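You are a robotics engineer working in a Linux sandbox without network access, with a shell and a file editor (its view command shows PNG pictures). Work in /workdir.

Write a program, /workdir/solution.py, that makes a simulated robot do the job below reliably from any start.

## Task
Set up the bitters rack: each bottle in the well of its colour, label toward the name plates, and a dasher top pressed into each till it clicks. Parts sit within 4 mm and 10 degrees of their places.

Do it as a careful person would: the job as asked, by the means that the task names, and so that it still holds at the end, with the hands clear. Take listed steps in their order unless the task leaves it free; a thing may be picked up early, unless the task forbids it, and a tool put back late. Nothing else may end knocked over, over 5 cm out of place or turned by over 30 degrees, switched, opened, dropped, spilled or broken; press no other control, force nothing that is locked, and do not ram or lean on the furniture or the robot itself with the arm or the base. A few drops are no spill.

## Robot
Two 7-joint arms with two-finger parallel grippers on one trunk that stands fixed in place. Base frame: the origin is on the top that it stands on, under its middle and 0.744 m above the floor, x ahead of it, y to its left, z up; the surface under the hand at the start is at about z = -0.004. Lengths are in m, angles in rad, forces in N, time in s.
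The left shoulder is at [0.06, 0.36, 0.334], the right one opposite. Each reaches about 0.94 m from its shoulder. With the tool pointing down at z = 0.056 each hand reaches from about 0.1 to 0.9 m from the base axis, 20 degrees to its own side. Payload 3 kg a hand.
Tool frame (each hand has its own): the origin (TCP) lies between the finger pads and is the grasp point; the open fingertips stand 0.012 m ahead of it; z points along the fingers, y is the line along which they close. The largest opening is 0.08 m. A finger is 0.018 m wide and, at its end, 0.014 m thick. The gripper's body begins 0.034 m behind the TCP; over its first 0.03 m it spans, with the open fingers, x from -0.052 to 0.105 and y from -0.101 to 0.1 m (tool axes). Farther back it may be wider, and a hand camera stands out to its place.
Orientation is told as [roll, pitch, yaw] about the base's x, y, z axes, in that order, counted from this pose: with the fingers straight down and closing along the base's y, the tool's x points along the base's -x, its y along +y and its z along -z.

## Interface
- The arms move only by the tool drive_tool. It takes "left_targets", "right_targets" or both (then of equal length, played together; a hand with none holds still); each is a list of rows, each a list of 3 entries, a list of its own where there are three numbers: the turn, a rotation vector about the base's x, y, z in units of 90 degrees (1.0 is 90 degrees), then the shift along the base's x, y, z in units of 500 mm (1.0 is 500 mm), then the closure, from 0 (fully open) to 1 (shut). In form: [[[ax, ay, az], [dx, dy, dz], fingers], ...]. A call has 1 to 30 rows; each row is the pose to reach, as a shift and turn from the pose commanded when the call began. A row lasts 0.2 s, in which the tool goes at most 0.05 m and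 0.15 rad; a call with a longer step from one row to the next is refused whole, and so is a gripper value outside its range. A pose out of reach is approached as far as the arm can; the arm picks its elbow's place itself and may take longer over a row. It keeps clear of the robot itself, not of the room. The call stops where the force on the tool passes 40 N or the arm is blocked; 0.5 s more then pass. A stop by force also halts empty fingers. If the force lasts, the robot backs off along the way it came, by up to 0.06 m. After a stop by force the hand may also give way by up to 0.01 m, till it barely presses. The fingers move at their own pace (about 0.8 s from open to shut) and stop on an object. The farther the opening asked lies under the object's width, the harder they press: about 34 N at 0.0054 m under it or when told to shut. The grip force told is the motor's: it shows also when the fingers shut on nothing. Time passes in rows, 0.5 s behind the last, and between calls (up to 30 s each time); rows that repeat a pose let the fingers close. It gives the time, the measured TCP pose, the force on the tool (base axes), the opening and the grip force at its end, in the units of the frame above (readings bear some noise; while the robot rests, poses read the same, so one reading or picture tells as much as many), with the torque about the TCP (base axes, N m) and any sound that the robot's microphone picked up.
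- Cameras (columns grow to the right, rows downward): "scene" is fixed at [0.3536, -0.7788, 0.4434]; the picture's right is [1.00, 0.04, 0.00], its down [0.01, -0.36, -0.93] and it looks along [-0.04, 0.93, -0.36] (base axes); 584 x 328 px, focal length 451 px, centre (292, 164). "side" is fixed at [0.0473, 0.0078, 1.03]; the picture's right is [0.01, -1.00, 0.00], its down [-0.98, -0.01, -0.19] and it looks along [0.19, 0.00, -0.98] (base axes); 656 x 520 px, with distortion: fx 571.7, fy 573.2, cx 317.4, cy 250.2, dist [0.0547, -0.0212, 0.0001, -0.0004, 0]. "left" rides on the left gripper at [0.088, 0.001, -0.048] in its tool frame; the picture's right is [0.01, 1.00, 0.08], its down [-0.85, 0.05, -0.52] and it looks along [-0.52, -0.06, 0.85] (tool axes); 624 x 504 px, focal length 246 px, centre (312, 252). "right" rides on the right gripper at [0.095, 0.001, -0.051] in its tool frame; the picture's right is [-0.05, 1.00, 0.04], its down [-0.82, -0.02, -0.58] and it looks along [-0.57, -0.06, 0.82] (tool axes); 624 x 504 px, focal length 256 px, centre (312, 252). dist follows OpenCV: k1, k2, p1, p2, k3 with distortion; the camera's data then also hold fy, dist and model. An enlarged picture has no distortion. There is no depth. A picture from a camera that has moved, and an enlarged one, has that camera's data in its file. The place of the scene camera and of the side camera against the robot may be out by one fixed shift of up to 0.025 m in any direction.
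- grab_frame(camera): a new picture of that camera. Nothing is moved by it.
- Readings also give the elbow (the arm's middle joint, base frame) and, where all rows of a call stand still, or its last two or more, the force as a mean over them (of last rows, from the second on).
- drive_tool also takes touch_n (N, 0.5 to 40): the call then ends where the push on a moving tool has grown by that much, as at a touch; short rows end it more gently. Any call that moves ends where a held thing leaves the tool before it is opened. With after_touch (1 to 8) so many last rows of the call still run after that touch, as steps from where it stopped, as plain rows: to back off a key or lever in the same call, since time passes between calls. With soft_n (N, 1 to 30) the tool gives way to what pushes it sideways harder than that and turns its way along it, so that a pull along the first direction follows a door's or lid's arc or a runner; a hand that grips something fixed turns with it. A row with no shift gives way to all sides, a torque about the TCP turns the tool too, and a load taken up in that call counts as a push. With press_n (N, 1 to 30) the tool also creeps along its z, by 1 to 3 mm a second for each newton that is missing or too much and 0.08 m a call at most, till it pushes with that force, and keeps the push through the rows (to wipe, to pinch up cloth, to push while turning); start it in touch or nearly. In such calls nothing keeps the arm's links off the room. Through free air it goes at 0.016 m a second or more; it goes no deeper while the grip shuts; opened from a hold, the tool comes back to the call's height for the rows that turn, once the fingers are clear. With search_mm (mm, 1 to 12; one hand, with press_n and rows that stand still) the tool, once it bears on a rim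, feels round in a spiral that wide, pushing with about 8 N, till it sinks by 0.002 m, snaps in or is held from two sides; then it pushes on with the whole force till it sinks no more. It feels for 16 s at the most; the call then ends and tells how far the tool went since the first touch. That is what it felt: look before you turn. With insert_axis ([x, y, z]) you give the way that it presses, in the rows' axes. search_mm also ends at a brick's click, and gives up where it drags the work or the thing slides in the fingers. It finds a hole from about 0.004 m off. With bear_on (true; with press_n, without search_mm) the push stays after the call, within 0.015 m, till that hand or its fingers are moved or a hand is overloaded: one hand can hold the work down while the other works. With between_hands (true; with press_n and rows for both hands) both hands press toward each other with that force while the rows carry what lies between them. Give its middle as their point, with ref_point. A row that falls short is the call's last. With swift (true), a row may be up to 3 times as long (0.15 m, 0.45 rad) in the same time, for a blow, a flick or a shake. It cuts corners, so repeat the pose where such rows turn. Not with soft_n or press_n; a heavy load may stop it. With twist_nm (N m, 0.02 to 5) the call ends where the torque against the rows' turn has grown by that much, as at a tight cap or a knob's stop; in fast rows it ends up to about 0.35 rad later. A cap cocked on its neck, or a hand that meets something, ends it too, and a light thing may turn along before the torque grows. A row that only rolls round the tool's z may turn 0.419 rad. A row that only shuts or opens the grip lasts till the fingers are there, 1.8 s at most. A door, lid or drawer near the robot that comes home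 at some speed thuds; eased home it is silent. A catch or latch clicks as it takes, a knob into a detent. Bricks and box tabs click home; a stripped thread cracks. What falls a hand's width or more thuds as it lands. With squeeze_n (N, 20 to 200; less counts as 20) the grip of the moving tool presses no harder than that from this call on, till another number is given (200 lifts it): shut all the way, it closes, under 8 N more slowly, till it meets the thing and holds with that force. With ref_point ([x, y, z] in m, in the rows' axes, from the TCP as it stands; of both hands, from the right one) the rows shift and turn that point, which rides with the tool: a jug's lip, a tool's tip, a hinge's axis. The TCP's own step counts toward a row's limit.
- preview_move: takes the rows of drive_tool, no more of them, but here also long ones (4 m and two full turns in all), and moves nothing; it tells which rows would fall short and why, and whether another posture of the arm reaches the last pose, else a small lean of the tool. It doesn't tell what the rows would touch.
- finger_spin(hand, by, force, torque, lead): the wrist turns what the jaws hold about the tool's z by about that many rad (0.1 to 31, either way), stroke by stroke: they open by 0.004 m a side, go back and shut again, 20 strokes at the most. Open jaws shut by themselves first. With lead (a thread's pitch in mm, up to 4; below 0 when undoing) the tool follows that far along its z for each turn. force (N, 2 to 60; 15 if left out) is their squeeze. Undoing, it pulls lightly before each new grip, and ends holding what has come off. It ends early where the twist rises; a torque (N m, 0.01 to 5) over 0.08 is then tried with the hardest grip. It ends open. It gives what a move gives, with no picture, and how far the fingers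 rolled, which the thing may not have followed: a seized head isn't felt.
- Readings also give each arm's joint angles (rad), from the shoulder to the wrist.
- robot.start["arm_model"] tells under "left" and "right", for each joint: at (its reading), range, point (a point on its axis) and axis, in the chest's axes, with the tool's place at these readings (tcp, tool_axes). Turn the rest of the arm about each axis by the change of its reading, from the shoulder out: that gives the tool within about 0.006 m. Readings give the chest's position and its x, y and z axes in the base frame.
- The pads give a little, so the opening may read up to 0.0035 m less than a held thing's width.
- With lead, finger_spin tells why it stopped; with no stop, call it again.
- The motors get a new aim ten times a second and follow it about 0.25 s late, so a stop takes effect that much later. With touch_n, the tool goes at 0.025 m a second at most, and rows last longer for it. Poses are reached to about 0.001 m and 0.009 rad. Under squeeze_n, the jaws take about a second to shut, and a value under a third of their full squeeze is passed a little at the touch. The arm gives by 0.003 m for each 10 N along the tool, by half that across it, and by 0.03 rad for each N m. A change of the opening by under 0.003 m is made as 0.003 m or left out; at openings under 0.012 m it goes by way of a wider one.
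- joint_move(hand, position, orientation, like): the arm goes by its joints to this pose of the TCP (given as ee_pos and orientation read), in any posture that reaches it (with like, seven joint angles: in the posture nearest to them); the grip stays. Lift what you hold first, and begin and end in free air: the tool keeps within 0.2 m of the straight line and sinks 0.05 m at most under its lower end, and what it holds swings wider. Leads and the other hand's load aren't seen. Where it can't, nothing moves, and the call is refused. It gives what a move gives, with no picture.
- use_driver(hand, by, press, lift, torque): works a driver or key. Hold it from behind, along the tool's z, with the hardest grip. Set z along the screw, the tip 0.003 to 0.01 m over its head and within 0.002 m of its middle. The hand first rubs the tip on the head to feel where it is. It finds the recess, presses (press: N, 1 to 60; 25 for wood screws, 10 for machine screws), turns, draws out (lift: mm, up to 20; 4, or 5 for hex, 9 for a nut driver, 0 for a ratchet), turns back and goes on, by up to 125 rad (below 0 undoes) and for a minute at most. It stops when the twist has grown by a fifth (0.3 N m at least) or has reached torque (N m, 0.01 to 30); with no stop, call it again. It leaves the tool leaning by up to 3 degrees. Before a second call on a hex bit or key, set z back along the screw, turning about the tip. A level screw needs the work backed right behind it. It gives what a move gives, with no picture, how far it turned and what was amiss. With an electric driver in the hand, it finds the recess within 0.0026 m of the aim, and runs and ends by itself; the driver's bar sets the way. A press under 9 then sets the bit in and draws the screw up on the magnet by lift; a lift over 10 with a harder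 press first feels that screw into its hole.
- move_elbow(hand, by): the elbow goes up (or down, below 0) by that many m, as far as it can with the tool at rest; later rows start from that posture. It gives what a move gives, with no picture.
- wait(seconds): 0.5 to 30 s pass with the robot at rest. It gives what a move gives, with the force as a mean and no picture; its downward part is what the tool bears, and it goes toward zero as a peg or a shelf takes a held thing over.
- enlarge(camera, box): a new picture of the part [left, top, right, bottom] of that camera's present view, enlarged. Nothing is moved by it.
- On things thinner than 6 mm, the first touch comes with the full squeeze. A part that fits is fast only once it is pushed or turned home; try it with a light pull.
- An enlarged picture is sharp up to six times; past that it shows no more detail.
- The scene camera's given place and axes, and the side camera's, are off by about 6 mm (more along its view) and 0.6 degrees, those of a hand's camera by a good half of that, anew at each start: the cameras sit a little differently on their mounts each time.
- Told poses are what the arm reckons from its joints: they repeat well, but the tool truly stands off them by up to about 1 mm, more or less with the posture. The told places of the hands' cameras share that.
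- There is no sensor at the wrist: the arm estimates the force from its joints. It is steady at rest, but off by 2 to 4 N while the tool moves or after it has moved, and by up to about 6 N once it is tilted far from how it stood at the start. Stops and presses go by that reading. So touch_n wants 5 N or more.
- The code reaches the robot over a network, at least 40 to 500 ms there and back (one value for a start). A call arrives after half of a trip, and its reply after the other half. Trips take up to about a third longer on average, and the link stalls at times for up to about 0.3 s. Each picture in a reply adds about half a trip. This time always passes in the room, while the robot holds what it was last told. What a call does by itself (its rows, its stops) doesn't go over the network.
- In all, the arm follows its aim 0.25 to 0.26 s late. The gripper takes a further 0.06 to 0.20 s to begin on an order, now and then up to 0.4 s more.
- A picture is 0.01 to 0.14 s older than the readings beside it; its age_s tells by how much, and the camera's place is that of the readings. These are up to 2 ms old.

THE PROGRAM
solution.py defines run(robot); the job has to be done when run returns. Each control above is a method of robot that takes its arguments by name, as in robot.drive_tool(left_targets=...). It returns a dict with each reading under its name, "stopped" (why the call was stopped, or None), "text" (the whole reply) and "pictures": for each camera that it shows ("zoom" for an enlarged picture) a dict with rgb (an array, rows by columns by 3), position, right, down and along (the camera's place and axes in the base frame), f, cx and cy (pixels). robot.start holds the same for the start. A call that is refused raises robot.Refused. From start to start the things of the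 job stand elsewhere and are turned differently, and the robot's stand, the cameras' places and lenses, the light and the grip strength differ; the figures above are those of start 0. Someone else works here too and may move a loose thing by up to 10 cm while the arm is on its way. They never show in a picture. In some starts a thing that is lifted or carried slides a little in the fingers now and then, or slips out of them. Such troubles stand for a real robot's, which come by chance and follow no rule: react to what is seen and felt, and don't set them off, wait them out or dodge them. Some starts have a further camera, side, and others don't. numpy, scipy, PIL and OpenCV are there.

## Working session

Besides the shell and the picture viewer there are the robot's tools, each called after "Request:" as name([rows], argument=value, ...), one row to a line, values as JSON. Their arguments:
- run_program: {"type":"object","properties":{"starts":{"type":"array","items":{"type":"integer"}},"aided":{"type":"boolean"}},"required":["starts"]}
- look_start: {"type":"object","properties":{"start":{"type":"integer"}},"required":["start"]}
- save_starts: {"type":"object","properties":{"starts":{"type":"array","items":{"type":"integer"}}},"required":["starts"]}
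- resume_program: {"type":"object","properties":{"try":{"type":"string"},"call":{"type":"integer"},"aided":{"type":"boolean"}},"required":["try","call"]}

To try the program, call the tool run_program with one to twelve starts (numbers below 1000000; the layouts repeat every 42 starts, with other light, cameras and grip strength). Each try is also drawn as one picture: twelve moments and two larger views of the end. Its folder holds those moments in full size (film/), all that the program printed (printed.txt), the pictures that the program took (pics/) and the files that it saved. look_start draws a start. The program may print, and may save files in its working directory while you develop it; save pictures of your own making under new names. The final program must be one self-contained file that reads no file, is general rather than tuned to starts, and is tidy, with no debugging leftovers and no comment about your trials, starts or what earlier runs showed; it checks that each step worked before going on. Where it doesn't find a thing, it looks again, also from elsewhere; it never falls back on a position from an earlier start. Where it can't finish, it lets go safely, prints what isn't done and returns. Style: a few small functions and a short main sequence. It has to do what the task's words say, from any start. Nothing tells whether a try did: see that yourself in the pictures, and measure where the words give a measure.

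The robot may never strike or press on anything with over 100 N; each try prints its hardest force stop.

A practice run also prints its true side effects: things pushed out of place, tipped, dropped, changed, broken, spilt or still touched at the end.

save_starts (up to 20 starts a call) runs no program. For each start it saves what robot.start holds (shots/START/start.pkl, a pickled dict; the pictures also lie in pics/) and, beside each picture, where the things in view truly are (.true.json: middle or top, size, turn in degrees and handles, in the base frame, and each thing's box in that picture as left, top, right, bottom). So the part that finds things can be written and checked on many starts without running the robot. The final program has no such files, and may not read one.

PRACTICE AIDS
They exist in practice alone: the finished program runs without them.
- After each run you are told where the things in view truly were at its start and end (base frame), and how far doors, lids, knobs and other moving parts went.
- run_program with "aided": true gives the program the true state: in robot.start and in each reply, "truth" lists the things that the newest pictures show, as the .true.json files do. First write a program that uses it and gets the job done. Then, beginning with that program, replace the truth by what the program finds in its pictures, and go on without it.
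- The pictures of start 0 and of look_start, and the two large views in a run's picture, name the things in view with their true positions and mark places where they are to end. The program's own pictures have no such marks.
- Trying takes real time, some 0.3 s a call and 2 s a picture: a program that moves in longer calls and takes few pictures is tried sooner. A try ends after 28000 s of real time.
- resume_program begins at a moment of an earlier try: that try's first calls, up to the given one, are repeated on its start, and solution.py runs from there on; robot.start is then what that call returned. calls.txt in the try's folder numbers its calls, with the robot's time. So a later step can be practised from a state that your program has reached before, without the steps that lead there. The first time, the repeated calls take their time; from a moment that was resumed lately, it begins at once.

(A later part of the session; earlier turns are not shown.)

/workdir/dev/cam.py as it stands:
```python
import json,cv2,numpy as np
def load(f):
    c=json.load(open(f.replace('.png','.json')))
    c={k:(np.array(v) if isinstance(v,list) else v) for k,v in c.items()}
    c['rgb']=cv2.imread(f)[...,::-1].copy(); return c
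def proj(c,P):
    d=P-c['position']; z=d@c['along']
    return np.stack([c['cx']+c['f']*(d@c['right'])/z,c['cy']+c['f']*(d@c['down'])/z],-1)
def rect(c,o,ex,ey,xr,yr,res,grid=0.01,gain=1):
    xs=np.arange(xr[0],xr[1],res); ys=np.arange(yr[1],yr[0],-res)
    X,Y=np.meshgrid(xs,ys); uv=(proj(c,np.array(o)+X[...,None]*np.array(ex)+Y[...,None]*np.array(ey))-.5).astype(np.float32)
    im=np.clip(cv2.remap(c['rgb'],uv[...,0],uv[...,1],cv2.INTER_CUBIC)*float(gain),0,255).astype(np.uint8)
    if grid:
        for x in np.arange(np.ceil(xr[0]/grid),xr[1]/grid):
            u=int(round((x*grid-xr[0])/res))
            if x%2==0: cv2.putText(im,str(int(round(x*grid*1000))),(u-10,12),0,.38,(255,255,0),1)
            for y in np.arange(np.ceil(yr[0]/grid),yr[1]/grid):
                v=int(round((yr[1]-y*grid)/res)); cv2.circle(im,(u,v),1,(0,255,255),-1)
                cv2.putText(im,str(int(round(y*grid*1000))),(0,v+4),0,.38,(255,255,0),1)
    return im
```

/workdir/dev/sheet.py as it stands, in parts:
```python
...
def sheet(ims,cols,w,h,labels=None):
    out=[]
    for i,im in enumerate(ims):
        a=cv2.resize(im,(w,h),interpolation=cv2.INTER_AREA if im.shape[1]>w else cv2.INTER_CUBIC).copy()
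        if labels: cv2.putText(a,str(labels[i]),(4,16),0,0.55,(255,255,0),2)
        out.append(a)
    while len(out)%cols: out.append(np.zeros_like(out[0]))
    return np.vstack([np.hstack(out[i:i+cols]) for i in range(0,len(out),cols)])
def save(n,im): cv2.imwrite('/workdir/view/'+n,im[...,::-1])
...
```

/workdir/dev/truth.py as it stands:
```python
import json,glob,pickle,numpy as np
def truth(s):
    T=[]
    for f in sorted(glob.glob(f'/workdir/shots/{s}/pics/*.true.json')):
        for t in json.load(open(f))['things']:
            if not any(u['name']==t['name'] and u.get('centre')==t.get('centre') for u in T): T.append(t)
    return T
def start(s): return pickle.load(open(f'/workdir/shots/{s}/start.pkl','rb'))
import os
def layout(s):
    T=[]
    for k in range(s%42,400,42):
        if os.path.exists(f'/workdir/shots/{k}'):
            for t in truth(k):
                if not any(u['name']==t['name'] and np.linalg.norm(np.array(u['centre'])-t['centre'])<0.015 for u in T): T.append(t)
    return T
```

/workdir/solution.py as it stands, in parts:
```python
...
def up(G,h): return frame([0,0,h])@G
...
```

Request:
resume_program(try="007_start0", call=91, aided=true)

```text
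start 0: the program ran to its end; ended at 244 s after 38 calls; force stops 0; side effects: the hand isn't clear of dasher; picture: runs/008_start0/film.png
truly, at the start (base frame, m): bitters rack middle [0.403, -0.018, 0.015], turned -103.0 degrees; orange bitters bottle middle [0.324, 0.339, 0.048], turned -173.0 degrees; celery bitters bottle middle [0.239, -0.256, 0.048], turned -32.0 degrees; cherry bitters bottle middle [0.1, 0.078, 0.048], turned -80.0 degrees; lemon bitters bottle middle [0.377, 0.228, 0.048], turned -62.0 degrees; lavender bitters bottle middle [0.012, -0.129, 0.048], turned 47.0 degrees; dasher top middle [0.262, 0.102, 0.007], turned 40.0 degrees; dasher top middle [0.187, 0.195, 0.007], turned 89.0 degrees; dasher top middle [0.159, 0.118, 0.007], turned -92.0 degrees; dasher top middle [0.087, -0.072, 0.007], turned -158.0 degrees; dasher top middle [0.285, -0.062, 0.007], turned 73.0 degrees; leaflet middle [0.59, -0.052, 0.134], turned -99.0 degrees
truly, at the end (base frame, m): bitters rack middle [0.403, -0.018, 0.015], turned -103.0 degrees; orange bitters bottle middle [0.324, 0.339, 0.048], turned -173.0 degrees; celery bitters bottle middle [0.239, -0.256, 0.048], turned -32.0 degrees; cherry bitters bottle middle [0.415, -0.022, 0.061], turned -103.0 degrees; lemon bitters bottle middle [0.4, -0.089, 0.061], turned -103.0 degrees; lavender bitters bottle middle [0.012, -0.129, 0.048], turned 47.0 degrees; dasher top middle [0.4, -0.089, 0.121], turned 168.0 degrees; dasher top middle [0.187, 0.195, 0.007], turned 89.0 degrees; dasher top middle [0.415, -0.021, 0.122], turned -162.0 degrees; dasher top middle [0.087, -0.072, 0.007], turned -158.0 degrees; dasher top middle [0.285, -0.062, 0.007], turned 73.0 degrees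; leaflet middle [0.59, -0.052, 0.134], turned -99.0 degrees; dasher block middle [0.204, -0.042, 0.004], turned -93.0 degrees
0.0205  {'stops so far': 2}
mv 218.6  [0.4073, -0.0233, 0.1358] F [-0.2, -1.2, 0.8] w 0.0205  {'stops so far': 2}
   truth [('cherry b', [0.415, -0.022, 0.061], -103.0, 0), ('dasher t', [0.4, -0.089, 0.121], 168.0, 0), ('dasher t', [0.413, -0.022, 0.137], -163.0, 1)]
touch 222.1 stopped in row 9 (right hand): the force on the tool changed by as muc [0.4061, -0.0226, 0.1223] F [-0.8, -0.1, 1.1] w 0.0205  {'stops so far': 2}
   truth [('cherry b', [0.414, -0.022, 0.062], -103.0, 1), ('dasher t', [0.401, -0.089, 0.121], 168.0, 0), ('dasher t', [0.412, -0.021, 0.123], -163.0, 1)]
mv 224.0  [0.4097, -0.019, 0.1385] F [0.5, -0.8, 1.9] w 0.0205  {'stops so far': 2}
mv 225.2  [0.4095, -0.0188, 0.1366] F [0.5, -1.3, 2.0] w 0.0205  {'stops so far': 2}
   truth [('cherry b', [0.415, -0.022, 0.061], -103.0, 0), ('dasher t', [0.4, -0.089, 0.121], 168.0, 0), ('dasher t', [0.416, -0.018, 0.138], -163.0, 1)]
touch 227.8 stopped in row 5 (right hand): the force on the tool changed by as muc [0.4095, -0.0187, 0.1311] F [0.0, -0.4, 2.5] w 0.0205  {'stops so far': 2}
   truth [('cherry b', [0.415, -0.022, 0.061], -103.0, 0), ('dasher t', [0.4, -0.089, 0.121], 168.0, 0), ('dasher t', [0.416, -0.017, 0.132], -163.0, 1)]
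mv 229.6  [0.4089, -0.0229, 0.1386] F [-0.4, -1.5, 0.0] w 0.0205  {'stops so far': 2}
mv 230.8  [0.4104, -0.0227, 0.1364] F [-1.8, -1.4, 2.5] w 0.0205  {'stops so far': 2}
   truth [('cherry b', [0.415, -0.022, 0.061], -103.0, 0), ('dasher t', [0.4, -0.089, 0.121], 168.0, 0), ('dasher t', [0.416, -0.021, 0.138], -163.0, 1)]
touch 234.1 stopped in row 8 (right hand): the force on the tool changed by as muc [0.409, -0.0225, 0.1254] F [-0.9, -0.5, 2.8] w 0.0205  {'stops so far': 2}
   truth [('cherry b', [0.415, -0.022, 0.061], -103.0, 0), ('dasher t', [0.401, -0.089, 0.121], 168.0, 0), ('dasher t', [0.415, -0.021, 0.127], -163.0, 1)]
press 238.6 stopped in row 12 (right hand): the force on the tool changed by as mu [0.4092, -0.0227, 0.1215] F [-0.9, -1.1, 5.4] w 0.0205  {'stops so far': 2}
   truth [('cherry b', [0.415, -0.022, 0.061], -103.0, 0), ('dasher t', [0.403, -0.089, 0.121], 168.0, 2), ('dasher t', [0.415, -0.022, 0.123], -163.0, 1)]
open 241.3  [0.4091, -0.0232, 0.1214] F [-0.6, -1.7, 0.7] w 0.0437  {'stops so far': 2}
mv 242.7  [0.3807, -0.0319, 0.1465] F [0.8, -0.4, 2.1] w 0.0437  {'stops so far': 2}
   truth [('cherry b', [0.415, -0.022, 0.061], -103.0, 0), ('dasher t', [0.4, -0.089, 0.121], 168.0, 0), ('dasher t', [0.415, -0.021, 0.122], -162.0, 0)]
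```

```bash
cd /workdir && head -32 runs/008_start0/printed.txt | cut -c1-420 | grep -v "^mv\|want"; cd dev; ls ../runs/008_start0/film; python3 - <<'E'
from cam import *; from sheet import *; import glob
fs=sorted(glob.glob('../runs/008_start0/pics/*scene.png'))
save('a.jpg',sheet([load(f)['rgb'][110:290,200:400] for f in fs[-3:]],3,500,450))
E
```

```text
['stopped', 'text', 'time', 'left_ee_pos', 'left_orientation', 'left_contact_force', 'left_mean force', 'left_ft_torque', 'left_width', 'left_finger_force', 'left_joint angles', 'left_elbow', 'right_ee_pos', 'right_orientation', 'right_contact_force', 'right_mean force', 'right_ft_torque', 'right_width', 'right_finger_force', 'right_joint angles', 'right_elbow', "left joints allow a turn about the tool's z of", 'ches
press 180.1 stopped in row 21 (left hand): the force on the tool changed by as muc [0.3987, -0.0889, 0.1525] F [-1.2, 0.0, 1.9] w 0.0  {'heard': 'snap', 'stops so far': 2}
-1.745]
chest position: [-0.0001, 0.0, 0.3338]
chest axes: [[1.0, 0.0, 0.0], [0.0, 1.0, 0.0], [0.0, 0.0, 1.0]]
heard: snap
stops so far: 2
stopped in row 21 (left hand): the force on the tool changed by as much as was asked; the commanded pose now lies on the row's line, as far along as the tool got
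   truth [('dasher t', [0.4, -0.089, 0.121], 168.0, 0)]
jm 186.3  [0.2995, 0.7004, 0.3994] F [0.7, -1.0, -0.1] w 0.0802 [-1.304, -0.469, 0.298, 2.349, 0.141, 1.246, -0.08] {'stops so far': 2}
OK park
jm 194.4  [0.1594, 0.1188, 0.2132] F [-2.7, 0.9, 0.8] w 0.0802 [-0.374, 0.623, 1.497, 2.543, -1.969, 0.25, -1.873] {'stops so far': 2}
OK top
close 201.5  [0.1595, 0.1195, 0.0136] F [-2.4, -0.1, 2.3] w 0.0205  {'stops so far': 2}
REFUSED ins it found no way there; nothing moved
cart 210.0  [0.4092, -0.0233, 0.2108] F [-1.3, -1.7, 0.6] w 0.0205 [2.372, 0.525, -1.522, 2.382, -2.878, -0.003, -2.695] {'stops so far': 2}
   truth [('cherry b', [0.415, -0.022, 0.061], -103.0, 0), ('dasher t', [0.4, -0.089, 0.121], 168.0, 0), ('dasher t', [0.418, -0.022, 0.137], -163.0, 2)]
touch 215.5 stopped in row 5 (right hand): the force on the tool changed by as muc [0.4123, -0.0228, 0.131] F [-0.7, -1.4, 3.0] w 0.0205  {'stops so far': 2}
   truth [('cherry b', [0.415, -0.022, 0.061], -103.0, 0), ('dasher t', [0.4, -0.089, 0.121], 168.0, 0), ('dasher t', [0.418, -0.021, 0.132], -163.0, 1)]
00_0s.png
01_25s.png
02_41s.png
03_65s.png
04_89s.png
05_111s.png
06_142s.png
07_171s.png
08_210s.png
09_223s.png
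10_231s.png
11_244s.png
```

View /workdir/view/a.jpg

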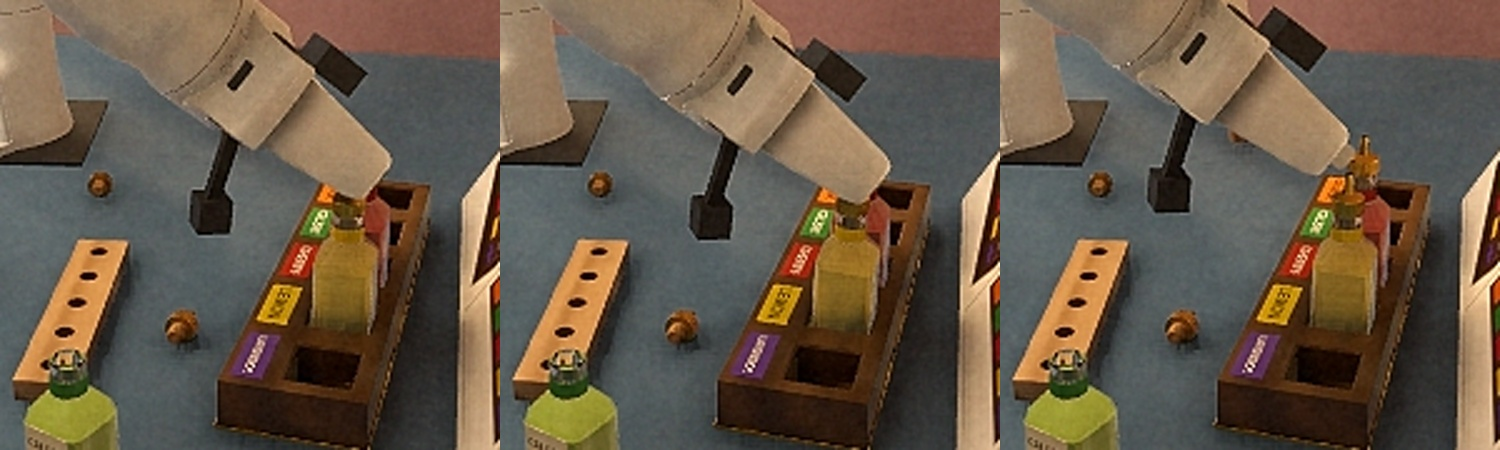

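```bash
cd /workdir
cd dev && cat > p1_geo.py <<'E'
"""Sets up the bitters rack: each bottle into its well, then a dasher top pressed into each.

The hand cameras find the parts by fitting their outlines. A bottle is carried by its neck.
A top is picked with the hand tilted, stood in a neck, and pressed home with the fingertips.
"""
from dataclasses import dataclass, field, replace
from itertools import product

import cv2
import numpy as np
from numpy.linalg import inv, norm
from scipy import ndimage
from scipy.optimize import least_squares
from scipy.sparse.csgraph import dijkstra
from scipy.spatial.transform import Rotation

X, Y, UP = np.eye(3)
DOWNWARD = np.diag([-1.0, 1.0, -1.0, 1.0])
FLAVOURS = ("orange", "celery", "cherry", "lemon", "lavender")
RNG = np.random.default_rng(0)


class Setback(Exception):
    """A step went otherwise than planned, so the table has to be looked at again."""


# ---------------------------------------------------------------- geometry

def frame(shift=(0, 0, 0), turn=(0, 0, 0)):
    """The pose with this position and this rotation vector."""
    pose = np.eye(4)
    pose[:3, :3] = Rotation.from_rotvec(turn).as_matrix()
    pose[:3, 3] = shift
    return pose


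def spin(axis, degrees):
    return frame(turn=axis * np.radians(degrees))


def raised(pose, height):
    return frame(UP * height) @ pose


def carried(pose, points):
    """Points given in a pose, or in a stack of poses, as the outer frame has them."""
    return points @ np.swapaxes(pose[..., :3, :3], -1, -2) + pose[..., None, :3, 3]


def turn_between(start, end):
    return Rotation.from_matrix(end[..., :3, :3] @ np.swapaxes(start[..., :3, :3], -1, -2)).as_rotvec()


def lying(position, heading):
    """The pose of a thing on its side: its z points along the heading, its x up."""
    return frame(position, UP * heading) @ spin(Y, 90) @ spin(UP, 180)


def grid(*axes):
    return np.array(list(product(*axes)), float)


class Part:
    """A convex piece, lofted through rounded rectangles (z, half x, half y, radius) in mm."""

    def __init__(self, *sections, at=np.eye(4)):
        sections = np.array(sections) / 1000
        angles = np.radians([quarter + step for quarter in range(0, 360, 90) for step in range(0, 91, 15)])
        corners = np.repeat([[1, 1], [-1, 1], [-1, -1], [1, -1]], 7, axis=0)
        rings = [np.c_[corners * [hx - r, hy - r] + r * np.c_[np.cos(angles), np.sin(angles)], np.full(28, z)]
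                 for z, hx, hy, r in sections]
        self.points = carried(at, np.unique(np.vstack(rings).round(6), axis=0))
        low, high = sections[[0, -1], 0]
        widest = sections[sections[:, 1].argmax()]
        self.half, self.radius = np.r_[widest[1:3], (high - low) / 2], widest[3]
        self.to_middle = inv(at @ frame(UP * (low + high) / 2))

    def distance(self, points):
        """How far the points are from the piece's bounding prism."""
        out = np.maximum(abs(carried(self.to_middle, points)) - self.half + [self.radius, self.radius, 0], 0)
        return np.hypot(np.maximum(np.hypot(out[..., 0], out[..., 1]) - self.radius, 0), out[..., 2])


def turned(*profile, at=np.eye(4)):
    return Part(*[(z, r, r, r) for z, r in profile], at=at)


def slab(half_x, half_y, low, high, at=np.eye(4)):
    return Part((low, half_x, half_y, 0), (high, half_x, half_y, 0), at=at)


# Shapes at their nominal size. Labels and name plates lie toward a shape's -y.
TOP = [turned((-19, 4.8), (-17.5, 5.6), (-7.5, 6.1)), turned((-7.5, 11), (3, 11), (5, 4)), turned((4, 3.2), (19, 1.9))]
BOTTLE = [Part((0, 20, 20, 5), (72, 20, 20, 5), (86, 10, 10, 10)), turned((86, 10.2), (104, 10.2))]
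RACK = [slab(175, 49, 0, 38)]
PLATES = [slab(27.2, 11, 38, 38.2, frame([0.07 * k, -0.032, 0])) for k in range(-2, 3)]
WELLS = np.array([[0.07 * k, 0.0124, 0.013] for k in range(-2, 3)])
LEAFLET = [slab(217, 1, 0, 325, spin(X, -32)), slab(100, 50, 0, 150, frame(Y * 0.15))]
BLOCK = [slab(106, 21, 0, 16)]
BLOCK_ON_EDGE = [slab(106, 8, 0, 42)]
COLLAR_RADIUS, SPOUT_TIP, NECK_GRIP, TOP_SEAT = 0.011, 0.019, 0.099, 0.126

ROBOT_BODY = [turned((-10, 55), (100, 55)), slab(95, 30, 98, 125, frame(X * -0.025)),
              turned((0, 25), (900, 25), at=frame([-0.005, 0, 0.12]) @ spin(Y, -11.5))]
ROBOT_BODY += [part for y in (0.36, -0.36) for part in (
    turned((-10, 70), (60, 70), at=frame([0.06, y, 0])), turned((60, 62), (280, 62), at=frame([0.06, y, 0])),
    slab(88, 92, -10, 20, frame([-0.018, y, 0])), slab(75, 72, 20, 100, frame([-0.01, y, 0])))]
TABLE = [slab(2000, 2000, -100, 0)]


@dataclass(eq=False)
class Thing:
    """Something on the table, and the room that the hands leave around it."""
    name: str
    parts: list
    pose: np.ndarray
    size: float = 1.0
    margin: float = 0.003
    known: bool = False

    @property
    def place(self):
        return self.pose[:3, 3]

    @property
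    def upright(self):
        return self.pose[2, 2] > 0.9

    def point(self, local):
        return carried(self.pose, np.atleast_2d(local) * self.size).reshape(np.shape(local))

    def distance(self, points):
        local = carried(inv(self.pose), points) / self.size
        return self.size * np.min([part.distance(local) for part in self.parts], axis=0)


def crowding(centres, radii, things, reach):
    """For each set of spheres, a cost for coming near the things; infinite inside their margins."""
    middle = centres.mean(axis=1)
    bulk = (norm(centres - middle[:, None], axis=2) + radii).max(axis=1)
    cost = np.zeros(len(centres))
    for thing in things:
        near = thing.distance(middle) < bulk + thing.margin + 3 * reach
        cost[near] += gap_cost((thing.distance(centres[near]) - radii).min(axis=1) - thing.margin, reach)
    return cost


def gap_cost(gap, reach):
    return np.where(gap > 0, np.exp(-abs(gap) / reach), np.inf)


E
cat > p2_arm.py <<'E'
# ---------------------------------------------------------------- the arms

LINK_RADII = np.array([60, 60, 60, 60, 60, 57, 57, 58, 58, 58, 45, 36, 36, 60, 52, 50, 50, 47]) / 1000
PALM = np.array([(x, y, -41, 7) for x in (-14, 0, 14) for y in range(-96, 97, 12)]) / 1000
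CASING = np.array([(0, y, -57, 23) for y in range(-80, 81, 20)] + [(0, y, -82, 31) for y in range(-72, 73, 24)]
                  + [(-41, 0, -58, 16), (-41, 0, -73, 16), (45, 0, -90, 12), (70, 0, -78, 14),
                     (30, 60, -125, 32), (0, -82, -115, 25)]) / 1000
FINGER = np.array([(x, y, z, 3) for x in (-6, 0, 6) for y in (3, 11) for z in (-5, 2, 9)]
                  + [(0, 14, -16, 9), (0, 17, -26, 11)]) / 1000


class Arm:
    """One arm: its kinematics, its shape as spheres, and the commands that move it."""

    def __init__(self, robot, name):
        self.robot, self.name, self.side = robot, name, 1 if name == "left" else -1
        self.reading, self.held, self.closure = robot.start, None, 0.0
        model, chest = robot.start["arm_model"][name], np.array(robot.start["chest position"])
        self.zero, (self.low, self.high) = np.array(model["at"]), np.array(model["range"]).T
        self.points, self.axes = model["point"] + chest, model["axis"] / norm(model["axis"], axis=1)[:, None]
        self.tool = frame(model["tcp"] + chest, Rotation.from_matrix(np.transpose(model["tool_axes"])).as_rotvec())
        self.lens = robot.start["pictures"][name]
        self.mount = inv(self.pose) @ camera_pose(self.lens)
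        self.mount_error = np.zeros(6)
        self.aim = self.pose
        self.rest = self.joints

    @property
    def pose(self):
        turn = Rotation.from_euler("xyz", self.reading[self.name + "_orientation"]).as_rotvec()
        return frame(self.reading[self.name + "_ee_pos"], turn) @ DOWNWARD

    @property
    def joints(self):
        return np.array(self.reading[self.name + "_joint angles"])

    @property
    def width(self):
        return self.reading[self.name + "_width"]

    def chain(self, postures):
        """The tool's pose and each joint's point and axis, for each posture."""
        pose = np.tile(np.eye(4), (len(postures), 1, 1))
        step, points, axes = pose.copy(), [], []
        for angle, point, axis in zip((postures - self.zero).T, self.points, self.axes):
            points.append(pose[:, :3] @ np.r_[point, 1])
            axes.append(pose[:, :3, :3] @ axis)
            step[:, :3, :3] = Rotation.from_rotvec(angle[:, None] * axis).as_matrix()
            step[:, :3, 3] = point - step[:, :3, :3] @ point
            pose = pose @ step
        return pose @ self.tool, np.stack(points, 1), np.stack(axes, 1)

    def solve(self, goals, postures, rounds=30):
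        """Postures that reach the goals, found from these seeds, and which of them succeed."""
        middle, half = (self.high + self.low) / 2, (self.high - self.low) / 2
        stops = np.where(half < 2, half - 0.05, np.pi)
        for left in range(rounds, 0, -1):
            pose, points, axes = self.chain(postures)
            error = np.c_[(goals - pose)[:, :3, 3], 0.3 * turn_between(pose, goals)]
            rates = np.concatenate([np.cross(axes, pose[:, None, :3, 3] - points), 0.3 * axes], 2)
            jacobian = rates.transpose(0, 2, 1)
            ease = -0.15 * (left > 8) * ((postures - middle) / half)[..., None] ** 9
            push = np.linalg.solve(jacobian @ rates + 2e-4 * np.eye(6), error[..., None] - jacobian @ ease)
            step = (rates @ push + ease)[..., 0]
            postures = postures + step / np.maximum(1, abs(step).max(axis=1, keepdims=True) / 0.5)
            postures = middle + np.clip((postures - middle + np.pi) % (2 * np.pi) - np.pi, -stops, stops)
        return postures, (norm(error, axis=1) < 5e-4) & (self.slack(postures) > 0.049)

    def slack(self, postures):
        return np.minimum(postures - self.low, self.high - postures).min(axis=1)

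    def links(self, postures):
        """The tool's poses and the centres of the links' spheres, from the shoulder to the flange."""
        pose, points, axes = self.chain(postures)
        _, shoulder, upper, elbow, _, wrist, flange = points.transpose(1, 0, 2)
        _, lift, _, bend, fore, tilt, _ = axes.transpose(1, 0, 2)
        centres = [shoulder + d * lift for d in (-0.07, 0.07)]
        centres += [shoulder + k * (upper - shoulder) for k in (0.35, 0.55, 0.78)]
        centres += [elbow + d * bend for d in (-0.055, 0.055)]
        centres += [wrist + back * self.side * fore + out * tilt for back, out in (
            (0.33, 0), (0.28, 0), (0.23, 0), (0.18, 0.045), (0.125, 0.08), (0.07, 0.09), (0, 0.07), (0, 0))]
        centres += [flange - back * pose[:, :3, 2] for back in (0.14, 0.09, 0.035)]
        return pose, np.stack(centres, 1)

    def casing(self):
        return np.vstack([CASING, np.r_[self.mount[:3] @ [0, 0, -0.012, 1], 0.024]])

    def hand(self, opening):
        """The hand as spheres (x, y, z, radius) in the tool's frame."""
        finger = FINGER + [0, opening / 2, 0, 0]
        return np.vstack([PALM, self.casing(), finger, finger * [1, -1, 1, 1]])

    def note(self, reply, goal):
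        """Takes in a reply, and makes sure that what was held still is."""
        self.reading = reply
        arrived = not reply["stopped"] and norm((goal - self.pose)[:3, 3]) < 0.004
        self.aim = goal if arrived else self.pose
        if self.held and self.width < 0.008:
            lost, self.held = self.held, None
            raise Setback(f"the {lost.name} left the fingers")
        return arrived

    def drive(self, goal, step=0.025, **options):
        """Moves the tool straight to the goal; tells whether it got there."""
        shift, turn = (goal - self.aim)[:3, 3], turn_between(self.aim, goal)
        count = min(30, int(max(norm(shift) / step, norm(turn) / 0.1)) + 1)
        rows = [[(turn * k / (np.pi / 2)).tolist(), (shift * k / 0.5).tolist(), self.closure]
                for k in np.arange(1, count + 1) / count]
        return self.note(self.robot.drive_tool(**{self.name + "_targets": rows}, **options), goal)

    def grip(self, opening):
        self.closure = 1 - opening / 0.08
        self.drive(self.aim)

    def swing(self, posture):
        """Moves by the joints to the posture."""
        goal = self.chain(posture[None])[0][0]
        angles = Rotation.from_matrix((goal @ DOWNWARD)[:3, :3]).as_euler("xyz")
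        reply = self.robot.joint_move(hand=self.name, position=goal[:3, 3].tolist(),
                                      orientation=angles.tolist(), like=posture.tolist())
        self.note(reply, goal)
        if reply["stopped"]:
            raise Setback(reply["stopped"])


def camera_pose(picture):
    axes = np.transpose([picture["right"], picture["down"], picture["along"]])
    return frame(picture["position"], Rotation.from_matrix(axes).as_rotvec())


@dataclass
class World:
    """What is known of the table. Bottles are kept by flavour, and so are the tops that stand in them."""
    arms: list
    rack: Thing = None
    fixtures: list = field(default_factory=list)
    bottles: dict = field(default_factory=dict)
    loose_tops: list = field(default_factory=list)
    racked: set = field(default_factory=set)
    topped: set = field(default_factory=set)
    clicked: set = field(default_factory=set)

    @property
    def height(self):
        return self.rack.place[2] if self.rack else 0.0

    def well(self, flavour):
        """Where that bottle is to stand."""
        return self.rack.pose @ frame(WELLS[FLAVOURS.index(flavour)] * self.rack.size)

    def seated_top(self, flavour):
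        bottle = self.bottles[flavour]
        return Thing("top", TOP, bottle.pose @ frame(UP * TOP_SEAT * bottle.size), bottle.size)

    def things(self):
        tops = self.loose_tops + [self.seated_top(flavour) for flavour in self.topped]
        return [thing for thing in (self.rack, *self.fixtures, *self.bottles.values(), *tops) if thing]

    def obstacles(self, but=None):
        skipped = [but] + [arm.held for arm in self.arms]
        return [thing for thing in self.things() if thing not in skipped] + [
            Thing("robot", ROBOT_BODY, np.eye(4), margin=0.008),
            Thing("table", TABLE, frame(UP * self.height), margin=0.001)]


E
cat > p3_plan.py <<'E'
# ---------------------------------------------------------------- planning

HOVER = 0.045
OPENING = 0.04


def posture_cost(world, arm, postures, things):
    """A cost for links near things, near the other arm at its rest, or near each other."""
    pose, links = arm.links(postures)
    other = next(each for each in world.arms if each is not arm)
    other_pose, other_links = other.links(other.rest[None])
    mine = np.concatenate([links, carried(pose, arm.casing()[:, :3])], 1)
    theirs = np.concatenate([other_links, carried(other_pose, other.casing()[:, :3])], 1)
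    radii = np.r_[LINK_RADII, arm.casing()[:, 3]]

    def gap(first, spheres, second):
        apart = norm(mine[:, first, None] - spheres[:, None, second], axis=3)
        return (apart - radii[first, None] - radii[second]).min(axis=(1, 2))

    return (crowding(links[:, 4:], LINK_RADII[4:] + 0.012, things, 0.025)
            + gap_cost(gap(slice(4, None), theirs, slice(None)) - 0.025, 0.025)
            + gap_cost(gap(slice(13, None), mine, slice(0, 5)) - 0.015, 0.015)
            + gap_cost(gap(slice(18, None), mine, slice(7, 13)) - 0.005, 0.01))


def reach(world, arm, goals, costs, things, hover=0.0, opening=OPENING, room=0.008, most=120):
    """For each tool pose: what it costs to get there, and the best posture at `hover` above it."""
    hand = arm.hand(opening)
    costs = costs + 3 * crowding(carried(goals, hand[:, :3]), hand[:, 3], things, room)
    best = np.argsort(costs + RNG.uniform(0, 1.0, len(goals)))[:min(most, np.isfinite(costs).sum())]
    result, postures = np.full(len(goals), np.inf), np.zeros((len(goals), 7))
    if len(best) == 0:
        return result, postures
    index = np.repeat(best, 8)
    seeds = RNG.uniform([-1, -0.6, -1, 1.6, -1.5, 0.2, -3.6], [1, 0.9, 1, 2.7, 1.5, 1.6, 2.0], (len(index), 7))
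    away = goals[index, :3, 3] - arm.points[0]
    seeds[:, 0] += np.arctan2(away[:, 1], away[:, 0]) * arm.axes[0, 2]
    low, solved = arm.solve(goals[index], seeds)
    high, lifted = arm.solve(raised(goals[index], hover), low, rounds=5)
    for k, cost in zip(*rate_postures(world, arm, low, high, solved & lifted, things)):
        if costs[index[k]] + cost < result[index[k]]:
            result[index[k]], postures[index[k]] = costs[index[k]] + cost, high[k]
    return result, postures


def rate_postures(world, arm, low, high, solved, things):
    """Prefers postures with room, away from the joints' ends, with the elbow up, and near the present one."""
    usable = np.flatnonzero(solved & (abs(high - low).max(axis=1) < 0.45))
    if len(usable) == 0:
        return [], []
    low, high = low[usable], high[usable]
    cost = posture_cost(world, arm, low, things) + posture_cost(world, arm, high, things)
    cost += 2 * np.exp(-np.minimum(arm.slack(low), arm.slack(high)) / 0.12) + 2 * abs(high - low).max(axis=1)
    cost += 2 * (0.66 - arm.chain(low)[1][:, 3, 2]) + 0.1 * (norm(high - arm.joints, axis=1) + abs(high[:, 4]))
    return usable, cost


def leg_cost(world, arm, start, end, spheres, things):
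    """What a straight move of the joints costs: its length, weighted by how near it passes things."""
    length = abs(end - start).max()
    postures = np.linspace(start, end, int(length / 0.06) + 4)[1:-1]
    near = crowding(carried(arm.chain(postures)[0], spheres[:, :3]), spheres[:, 3], things, 0.025)
    if np.isinf(near).any():
        return np.inf
    return 0.3 + length * (1 + np.mean(12 * near + 3 * posture_cost(world, arm, postures, things)))


def moving_spheres(arm):
    """The hand and what it holds."""
    spheres = arm.hand(arm.width)
    if arm.held:
        load = arm.held.point(np.vstack([part.points[::3] for part in arm.held.parts]))
        spheres = np.vstack([spheres, np.c_[load, np.full(len(load), 0.004)]])
    return spheres


def route(world, arm, goal):
    """Postures that lead clear of everything to the goal, over raised and, if need be, random ones."""
    things, spheres, ends = world.obstacles(), moving_spheres(arm), np.array([arm.joints, goal])
    nodes = list(ends)
    for height in (0.06, 0.14, 0.26):
        postures, solved = arm.solve(raised(arm.chain(ends)[0], height), ends, rounds=14)
        nodes += list(postures[solved])
    costs = np.zeros((80, 80))
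    for _ in range(5):
        for i, j in zip(*np.triu_indices(len(nodes), 1)):
            costs[i, j] = costs[i, j] or leg_cost(world, arm, nodes[i], nodes[j], spheres, things)
        total, before = dijkstra(costs, directed=False, indices=0, return_predecessors=True)
        if np.isfinite(total[1]):
            path = [1]
            while before[path[0]] != 0:
                path.insert(0, before[path[0]])
            return [nodes[k] for k in path]
        spare = RNG.dirichlet([1, 1, 1], 200) @ [*ends, arm.rest] + RNG.normal(0, 0.4, (200, 7))
        free = (arm.slack(spare) > 0.1) & (arm.chain(spare)[0][:, 2, 3] > 0.3)
        nodes += list(spare[free & (posture_cost(world, arm, spare, things) < 0.5)][:8])
    raise Setback(f"the {arm.name} arm has no clear way")


def follow(arm, posture):
    """Swings to the posture, in pieces short enough for the tool to go nearly straight."""
    way = arm.chain(np.linspace(arm.joints, posture, 9))[0][:, :3, 3]
    bulge = norm(way - np.linspace(way[0], way[-1], 9), axis=1).max()
    if bulge > 0.1 or way[:, 2].min() < way[[0, -1], 2].min() - 0.025:
        follow(arm, (arm.joints + posture) / 2)
        follow(arm, posture)
    else:
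        arm.swing(posture)


def travel(world, arm, goal):
    """Takes the arm to a posture, after sending the other one to its rest."""
    for mover in sorted(world.arms, key=lambda each: each is arm):
        target = goal if mover is arm else mover.rest
        if abs(mover.joints - target).max() > (0.01 if mover is arm else 0.2):
            for posture in route(world, mover, target):
                follow(mover, posture)


@dataclass
class Transfer:
    """How one hand takes a thing to a place: the tool's pose in the thing's frame, and the postures above both."""
    cost: float
    arm: Arm
    grip: np.ndarray
    choice: int
    over_pick: np.ndarray
    over_place: np.ndarray


def plan_transfer(world, thing, grips, places, place_costs=0.0):
    """The best way to take the thing to one of the places with one of the (grip, cost) pairs, or None."""
    (grips, grip_costs), things, plans = map(np.array, zip(*grips)), world.obstacles(but=thing), []
    for arm in world.arms:
        pick_costs, picks = reach(world, arm, thing.pose @ grips, grip_costs, things, HOVER)
        usable = np.argsort(pick_costs)[:min(np.isfinite(pick_costs).sum(), max(4, 1500 // len(places)))]
        if len(usable) == 0:
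            continue
        goals = (np.array(places)[None] @ grips[usable, None]).reshape(-1, 4, 4)
        costs = (pick_costs[usable, None] + np.zeros(len(places)) + place_costs).ravel()
        costs, postures = reach(world, arm, goals, costs, things, HOVER)
        row, choice = divmod(costs.argmin(), len(places))
        plans.append(Transfer(costs.min(), arm, grips[usable[row]], choice, picks[usable[row]], postures[costs.argmin()]))
    return min((plan for plan in plans if np.isfinite(plan.cost)), key=lambda plan: plan.cost, default=None)


def neck_grips(bottle):
    """Grips round a bottle's neck, from any side; the straighter the better."""
    return [(frame(UP * (NECK_GRIP * bottle.size + abs(tilt) * 5e-5)) @ spin(UP, turn) @ spin(Y, tilt) @ DOWNWARD,
             abs(tilt) / 20) for turn in range(0, 360, 15) for tilt in (-50, -30, -15, 0, 15, 30, 45)]


def collar_grip(top, tilt):
    """A grip on a lying top's collar, the hand leaning toward the spout and the fingertips just off the table."""
    drop = 0.012 * np.cos(np.radians(tilt)) + 0.009 * abs(np.sin(np.radians(tilt)))
    return frame(X * (drop + 0.0025 - COLLAR_RADIUS * top.size)) @ spin(Y, 90 - tilt) @ spin(X, 180)


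def setting_grips(top):
    """Grips with which a top can be both picked off the table and stood in a neck."""
    return [(collar_grip(top, tilt), (45 - tilt) / 30) for tilt in (45, 37, 28)]


def shifting_grips(top):
    return [(collar_grip(top, tilt), abs(tilt) / 60) for tilt in (-20, -10, 0, 10, 20, 30, 38, 45)]


def seats(world, flavours):
    """The (flavour, pose) pairs in which a top can stand in those bottles."""
    return [(flavour, world.seated_top(flavour).pose @ spin(UP, turn)) for flavour in flavours for turn in range(0, 360, 10)]


def handy_spots(world, top, flavours):
    """Poses on the free table, with costs, from which a top can be set into one of those bottles."""
    things, grip = world.obstacles(but=top), setting_grips(top)[0][0]
    places = grid(np.arange(0.16, 0.46, 0.03), np.arange(-0.33, 0.34, 0.03), [world.height + COLLAR_RADIUS * top.size])
    places = places[np.min([thing.distance(places) for thing in things if thing.parts is not TABLE], axis=0) > 0.045]
    spots = np.array([lying(place, heading) for place in places for heading in RNG.uniform(0, 2 * np.pi, 5)])
    goals, costs = np.array([pose for _, pose in seats(world, flavours)]) @ grip, np.inf
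    for arm in world.arms:
        setting = reach(world, arm, goals, 0, things, HOVER)[0].min()
        costs = np.minimum(costs, reach(world, arm, spots @ grip, setting, things, HOVER, room=0.02)[0])
    return spots[np.isfinite(costs)], costs[np.isfinite(costs)]


def lookout(arm, eye, target, across):
    """The tool's pose that puts its camera at the eye, looking at the target, the picture's right near `across`."""
    along = (np.array(target) - eye) / norm(np.array(target) - eye)
    down = np.cross(along, across) / norm(np.cross(along, across))
    camera = camera_pose({"position": eye, "right": np.cross(down, along), "down": down, "along": along})
    return camera @ spin(X, -10) @ inv(arm.mount)


E
cat > offplan.py <<'E'
import sys,time
for f in ('p1_geo','p2_arm','p3_plan'): exec(open(f'/workdir/dev/{f}.py').read())
from truth import layout,start
def from_truth(T,world):
    r=[t for t in T if t['name']=='bitters rack'][0]; z=r['foot_top_z'][0]; s=r['size'][0]/.35
    st=lambda t:frame(t['centre'][:2]+[z],UP*np.radians(t['yaw']))
    world.rack=Thing('rack',RACK,st(r),s)
    for t in T:
        n=t['name']
        if n=='leaflet': k=t['size'][0]/.434; world.fixtures.append(Thing(n,LEAFLET,st(t)@frame(-Y*t['size'][1]/2),k,.012))
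        if n=='dasher block': world.fixtures.append(Thing(n,BLOCK_ON_EDGE if t['tilt']==90 else BLOCK,st(t),s,.004))
        if n=='dasher top': world.loose_tops.append(Thing('top',TOP,lying(t['centre'][:2]+[z+.011*s],np.radians(t['yaw'])),s))
        if 'bottle' in n: world.bottles[n.split()[0]]=Thing(n,BOTTLE,st(t),s)
def mk(s):
    class R: pass
    R.start=start(s); w=World([Arm(R,'left'),Arm(R,'right')])
    for a in w.arms:
        a.rest=np.array([-.5,-.35,0,1.9,0,1.6,-.5]); a.reading=dict(a.reading); a.reading[a.name+'_joint angles']=a.rest
    from_truth(layout(s),w); return w
if __name__=='__main__':
  for s in eval(sys.argv[1]):
    w=mk(s); t0=time.time(); out=[]
    f=lambda p:'--' if p is None else f'{p.arm.name[0]}{p.cost:.1f}'
    for k,b in w.bottles.items(): out.append(f(plan_transfer(w,b,neck_grips(b),[w.well(k)])))
    out.append('| early')
    for t in w.loose_tops: out.append(f(plan_transfer(w,t,shifting_grips(t),[t.pose])))
    for k,b in w.bottles.items(): b.pose=w.well(k)
    out.append('| late')
    for t in w.loose_tops: out.append(f(plan_transfer(w,t,shifting_grips(t),[t.pose])))
    out.append('| direct')
    for t in w.loose_tops: out.append(f(plan_transfer(w,t,setting_grips(t),[p for _,p in seats(w,FLAVOURS)])))
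    out.append('| last')
    for k in FLAVOURS:
        w.topped=set(FLAVOURS)-{k}
        out.append('%.1f'%min(reach(w,a,np.array([p for _,p in seats(w,[k])])@setting_grips(t)[0][0],0,w.obstacles(),HOVER)[0].min() for a in w.arms))
    print(s,*out,'%.0fs'%(time.time()-t0),flush=True)
E
export OMP_NUM_THREADS=1 OPENBLAS_NUM_THREADS=1; (python3 offplan.py "range(0,21)" > /tmp/a.txt 2>&1 & python3 offplan.py "range(21,42)" >/tmp/b.txt 2>&1; wait); cat /tmp/a.txt /tmp/b.txt
```

```text
0 r2.5 l2.3 l3.1 r1.3 l2.4 | early r7.5 r9.4 l13.4 -- r10.4 | late r7.4 r8.8 r8.5 -- -- | direct r6.5 -- l8.4 -- -- | last 1.5 4.1 3.9 4.1 1.7 8s
1 l5.0 l1.7 l2.5 r1.1 r2.3 | early r11.3 -- l7.5 -- r6.8 | late r11.6 r8.3 l7.4 -- r6.4 | direct -- -- r7.6 -- r4.4 | last 1.4 2.3 2.3 2.3 1.5 9s
2 r4.7 r1.2 l1.6 r4.2 l1.2 | early -- l7.2 r6.4 r10.9 r12.2 | late -- l7.2 r6.2 r7.4 r16.9 | direct -- l5.6 r4.4 r8.2 r9.9 | last 1.5 3.6 3.8 3.8 1.5 7s
3 l1.3 l1.2 l1.5 r1.9 r5.9 | early l13.3 -- -- r14.3 r10.6 | late l9.1 r7.1 l7.4 -- r9.1 | direct l6.1 r4.7 -- -- r7.0 | last 1.4 2.7 2.6 2.6 1.6 7s
4 l3.2 r4.7 r1.1 l1.5 r2.2 | early r10.0 -- r6.8 l7.5 r11.8 | late r7.3 -- r6.5 l7.2 l7.1 | direct r5.8 -- r4.8 l7.3 r8.2 | last 1.7 3.2 3.8 4.2 1.5 8s
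5 l2.0 l2.1 r1.4 l3.4 r1.5 | early r12.2 l7.6 r12.7 r7.9 r16.4 | late -- l6.7 r10.3 r7.9 -- | direct -- l6.1 l7.0 r5.1 -- | last 1.7 2.7 2.7 2.7 1.5 7s
6 l1.6 r3.2 l2.4 r1.6 r3.7 | early -- -- r8.9 -- l7.6 | late -- -- r9.1 -- l7.7 | direct -- -- r8.4 -- r5.4 | last 1.6 3.6 3.1 2.8 1.5 6s
7 l1.1 r3.2 r1.7 r1.3 l1.5 | early r13.2 r8.1 -- r8.2 -- | late r7.0 r8.0 -- r6.9 -- | direct r7.3 l8.3 -- r5.6 -- | last 1.5 3.1 3.5 3.8 1.4 7s
8 l1.2 l1.2 l1.3 l1.5 r2.1 | early r10.7 -- l10.8 -- -- | late r9.9 -- l10.2 l6.7 l9.2 | direct -- -- -- l4.9 l5.7 | last 1.6 2.7 2.7 2.8 1.4 8s
9 r2.6 l1.0 r1.1 l2.9 l1.2 | early -- -- r9.4 -- l10.2 | late l6.9 -- r9.5 l8.4 l9.2 | direct -- -- r7.1 -- l6.4 | last 1.4 2.8 3.0 3.3 1.5 8s
10 l1.3 l1.5 r1.2 r2.0 l1.2 | early -- l10.1 l10.3 r9.6 l11.3 | late -- l7.7 l11.1 r7.7 r6.8 | direct -- l6.1 l6.7 -- r4.5 | last 1.4 3.8 3.6 2.8 1.6 9s
11 l2.4 r2.1 l2.7 r1.3 l2.2 | early -- -- r13.6 r8.9 -- | late r9.0 l9.8 r8.7 r8.8 -- | direct l7.2 -- l5.6 r5.6 -- | last 1.9 2.8 2.8 2.8 1.5 7s
12 l2.1 r4.8 l1.1 l1.2 r3.1 | early r14.3 l12.4 l9.0 -- r9.2 | late -- l9.4 l7.5 l12.1 r9.0 | direct -- l5.7 r6.6 -- -- | last 1.5 2.3 2.3 2.3 1.4 6s
13 r1.5 l2.5 l3.7 r1.3 r3.2 | early l6.5 r9.5 l11.3 -- -- | late l6.5 l7.3 l10.8 -- -- | direct l5.9 l5.2 -- -- -- | last 1.4 2.5 2.6 2.5 1.7 6s
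14 l1.8 r3.1 l2.9 r1.7 l1.9 | early r7.9 r13.4 -- -- r12.3 | late r7.7 r13.0 l7.8 -- -- | direct r6.0 -- r6.5 -- -- | last 1.4 2.3 2.3 2.4 1.5 6s
15 r1.1 r2.5 r1.2 l1.1 l1.2 | early r14.8 r12.2 l11.1 -- l9.7 | late r6.6 r6.3 l10.6 -- l9.5 | direct r5.9 r5.0 l8.2 -- r7.1 | last 2.3 2.8 2.8 2.5 1.9 8s
16 l2.0 l1.5 l3.8 l2.1 l2.1 | early l6.3 -- r10.8 -- l6.7 | late r6.4 l11.0 l10.9 -- l6.4 | direct l4.9 l6.8 l9.9 -- l4.7 | last 1.4 2.6 2.8 3.1 1.6 6s
17 r3.6 r2.5 r1.6 r1.3 l1.5 | early -- r16.5 r13.4 r10.5 r10.9 | late r9.6 l8.5 -- r15.0 r10.1 | direct r5.9 l8.9 -- r8.8 r6.7 | last 1.6 2.9 3.0 3.3 1.4 6s
18 l1.1 r1.9 r1.7 l3.1 l2.8 | early -- r12.2 l7.7 l7.4 r12.1 | late r8.1 r12.2 l7.6 l6.7 r12.5 | direct -- -- l5.8 l5.4 -- | last 1.5 3.4 2.9 2.7 1.4 7s
19 l1.9 r2.2 l1.2 l1.4 r3.6 | early r7.7 l8.1 l16.4 l7.4 -- | late r7.7 l8.8 l9.8 l7.5 -- | direct l5.7 l6.5 -- l8.9 -- | last 1.5 2.5 2.5 2.5 1.5 6s
20 r1.5 r2.4 r1.5 r1.1 l2.1 | early r13.3 r15.4 l8.0 r8.0 r7.2 | late r8.1 r8.6 l7.5 r7.0 l7.3 | direct r5.2 r5.4 l8.6 r4.6 r6.5 | last 1.5 3.0 2.6 2.4 1.6 8s
21 r1.3 r4.9 l2.7 r1.7 l2.9 | early l11.2 l13.9 l9.7 l13.7 -- | late l8.5 r9.1 l7.5 -- -- | direct l7.7 r6.2 r5.2 -- -- | last 1.6 3.7 2.9 2.5 1.7 8s
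22 l2.9 r1.1 r1.3 r4.4 l1.9 | early -- -- l7.6 r16.8 l12.5 | late r7.3 l6.7 l7.5 r15.3 r7.3 | direct r6.6 l4.8 l5.3 -- r6.4 | last 1.5 3.1 2.8 2.6 1.6 10s
23 l1.6 r2.2 r2.4 r1.8 l2.3 | early r7.8 -- -- l13.6 l8.9 | late r7.5 -- -- r13.6 l10.6 | direct -- -- -- -- -- | last 1.5 2.6 2.6 2.6 1.5 7s
24 r1.1 l2.7 l1.2 l2.0 r1.4 | early l8.1 -- r13.4 r14.1 -- | late l7.4 -- r6.7 r7.0 r7.7 | direct r5.9 -- r5.6 r5.4 r6.1 | last 1.5 2.6 2.9 3.7 1.5 10s
25 r2.0 l1.4 l1.1 l1.2 l1.7 | early l7.3 r9.1 -- -- r12.1 | late l7.4 r9.3 -- -- r10.0 | direct -- l7.4 -- -- r7.5 | last 1.4 2.5 2.6 2.6 1.5 8s
26 l1.4 r4.1 l1.3 r2.4 r1.7 | early -- l6.4 l9.4 r15.0 -- | late r12.6 l6.5 r7.9 r7.4 l7.6 | direct -- l5.4 r6.6 r5.8 l6.6 | last 1.5 3.6 4.0 3.3 1.4 7s
27 r2.1 l3.6 l1.6 r2.0 r3.1 | early -- l16.3 l9.5 -- r6.4 | late -- l7.7 l14.0 r7.4 r6.4 | direct -- -- -- l6.6 r6.0 | last 1.6 2.3 2.3 2.3 1.4 6s
28 l1.6 l2.5 r1.5 r1.5 r2.0 | early -- -- l9.7 l12.2 r8.2 | late r10.5 -- l9.1 l9.0 r7.9 | direct r6.6 -- l6.4 -- l5.9 | last 1.4 3.5 2.7 2.5 1.5 9s
29 l1.6 r1.5 r1.5 l1.2 l1.2 | early l7.5 -- -- l8.2 r8.4 | late l7.5 r8.5 -- l7.3 r14.4 | direct l6.4 r5.3 -- l5.5 r8.5 | last 1.5 2.5 2.5 2.5 1.4 9s
30 l1.4 r1.4 r3.9 l2.5 l1.5 | early -- r12.4 r7.0 r7.0 r9.3 | late l8.9 -- r6.9 r7.0 r7.7 | direct l6.8 -- r4.6 r5.4 r5.5 | last 1.7 2.5 2.6 2.7 1.4 8s
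31 l2.7 r1.4 l1.6 r1.6 l1.3 | early l11.6 l10.8 -- l8.9 -- | late l15.7 l10.8 l7.2 r9.0 -- | direct l9.3 -- l5.7 -- -- | last 1.5 2.9 2.8 2.6 1.5 7s
32 r1.2 l1.5 l2.2 r1.1 l1.3 | early l9.8 r10.9 -- l9.0 r12.2 | late l8.3 r9.5 -- r9.1 r8.7 | direct r5.7 r6.2 -- -- l6.4 | last 1.4 3.3 3.6 3.7 1.5 8s
33 r1.8 r1.1 r2.5 r3.6 l1.4 | early -- r8.3 -- l8.0 l6.6 | late r12.3 r7.8 -- l8.0 l6.7 | direct -- -- -- -- r4.7 | last 1.5 2.7 2.7 2.7 1.4 6s
34 r1.7 l1.5 r2.3 r5.4 l2.1 | early -- r6.9 -- l7.1 -- | late -- r6.8 r7.3 l7.2 r8.4 | direct -- r5.3 -- l5.1 -- | last 1.5 2.9 2.9 2.7 1.5 6s
35 r1.8 r1.1 l1.2 l1.3 l1.2 | early r7.3 r10.0 l7.0 r8.2 -- | late r6.9 r8.9 l7.0 r8.0 r7.7 | direct r5.7 r5.5 r5.1 r5.9 -- | last 1.4 2.5 2.4 2.3 1.5 8s
36 l3.4 l1.3 l2.8 r2.6 l1.9 | early l6.3 r8.8 r7.4 l7.9 r11.9 | late l6.4 r8.8 r7.4 l6.9 l6.8 | direct l5.1 r6.5 r5.7 l4.8 r7.3 | last 1.5 2.5 2.5 2.4 1.4 7s
37 l1.7 r2.7 l1.1 l2.2 r3.2 | early -- r10.7 l9.4 -- r10.1 | late r7.3 l17.3 l6.8 l8.3 l13.9 | direct r5.7 -- l5.6 -- l8.6 | last 1.5 2.5 2.6 2.5 1.5 6s
38 r3.5 l1.6 l1.3 l5.1 l3.8 | early r9.9 -- r8.2 r7.9 l9.0 | late r8.9 -- r11.1 r7.8 l7.4 | direct r6.9 -- r7.4 r6.7 r6.4 | last 1.4 2.5 2.5 2.4 1.5 7s
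39 r1.6 r2.8 l1.2 r2.7 r1.4 | early l6.9 -- l8.6 l6.8 l8.6 | late l7.0 l6.8 l6.8 l7.0 l8.7 | direct l6.3 l5.0 l5.7 l5.5 l6.4 | last 1.5 2.4 2.4 2.4 1.5 8s
40 r1.1 l1.6 l1.3 r2.1 r1.1 | early l12.9 -- r7.7 l9.6 r6.6 | late l13.0 r6.5 r7.1 l9.3 r6.8 | direct -- r4.6 r5.4 -- r5.9 | last 1.4 2.8 2.7 2.6 1.5 7s
41 r4.9 l3.6 r1.2 r2.2 l1.5 | early r9.5 r7.4 l10.2 r6.9 r7.5 | late r9.8 r7.6 l8.9 r6.9 r7.8 | direct l7.4 r5.5 r7.2 r4.7 r7.3 | last 1.5 2.5 2.5 2.5 1.5 7s
```

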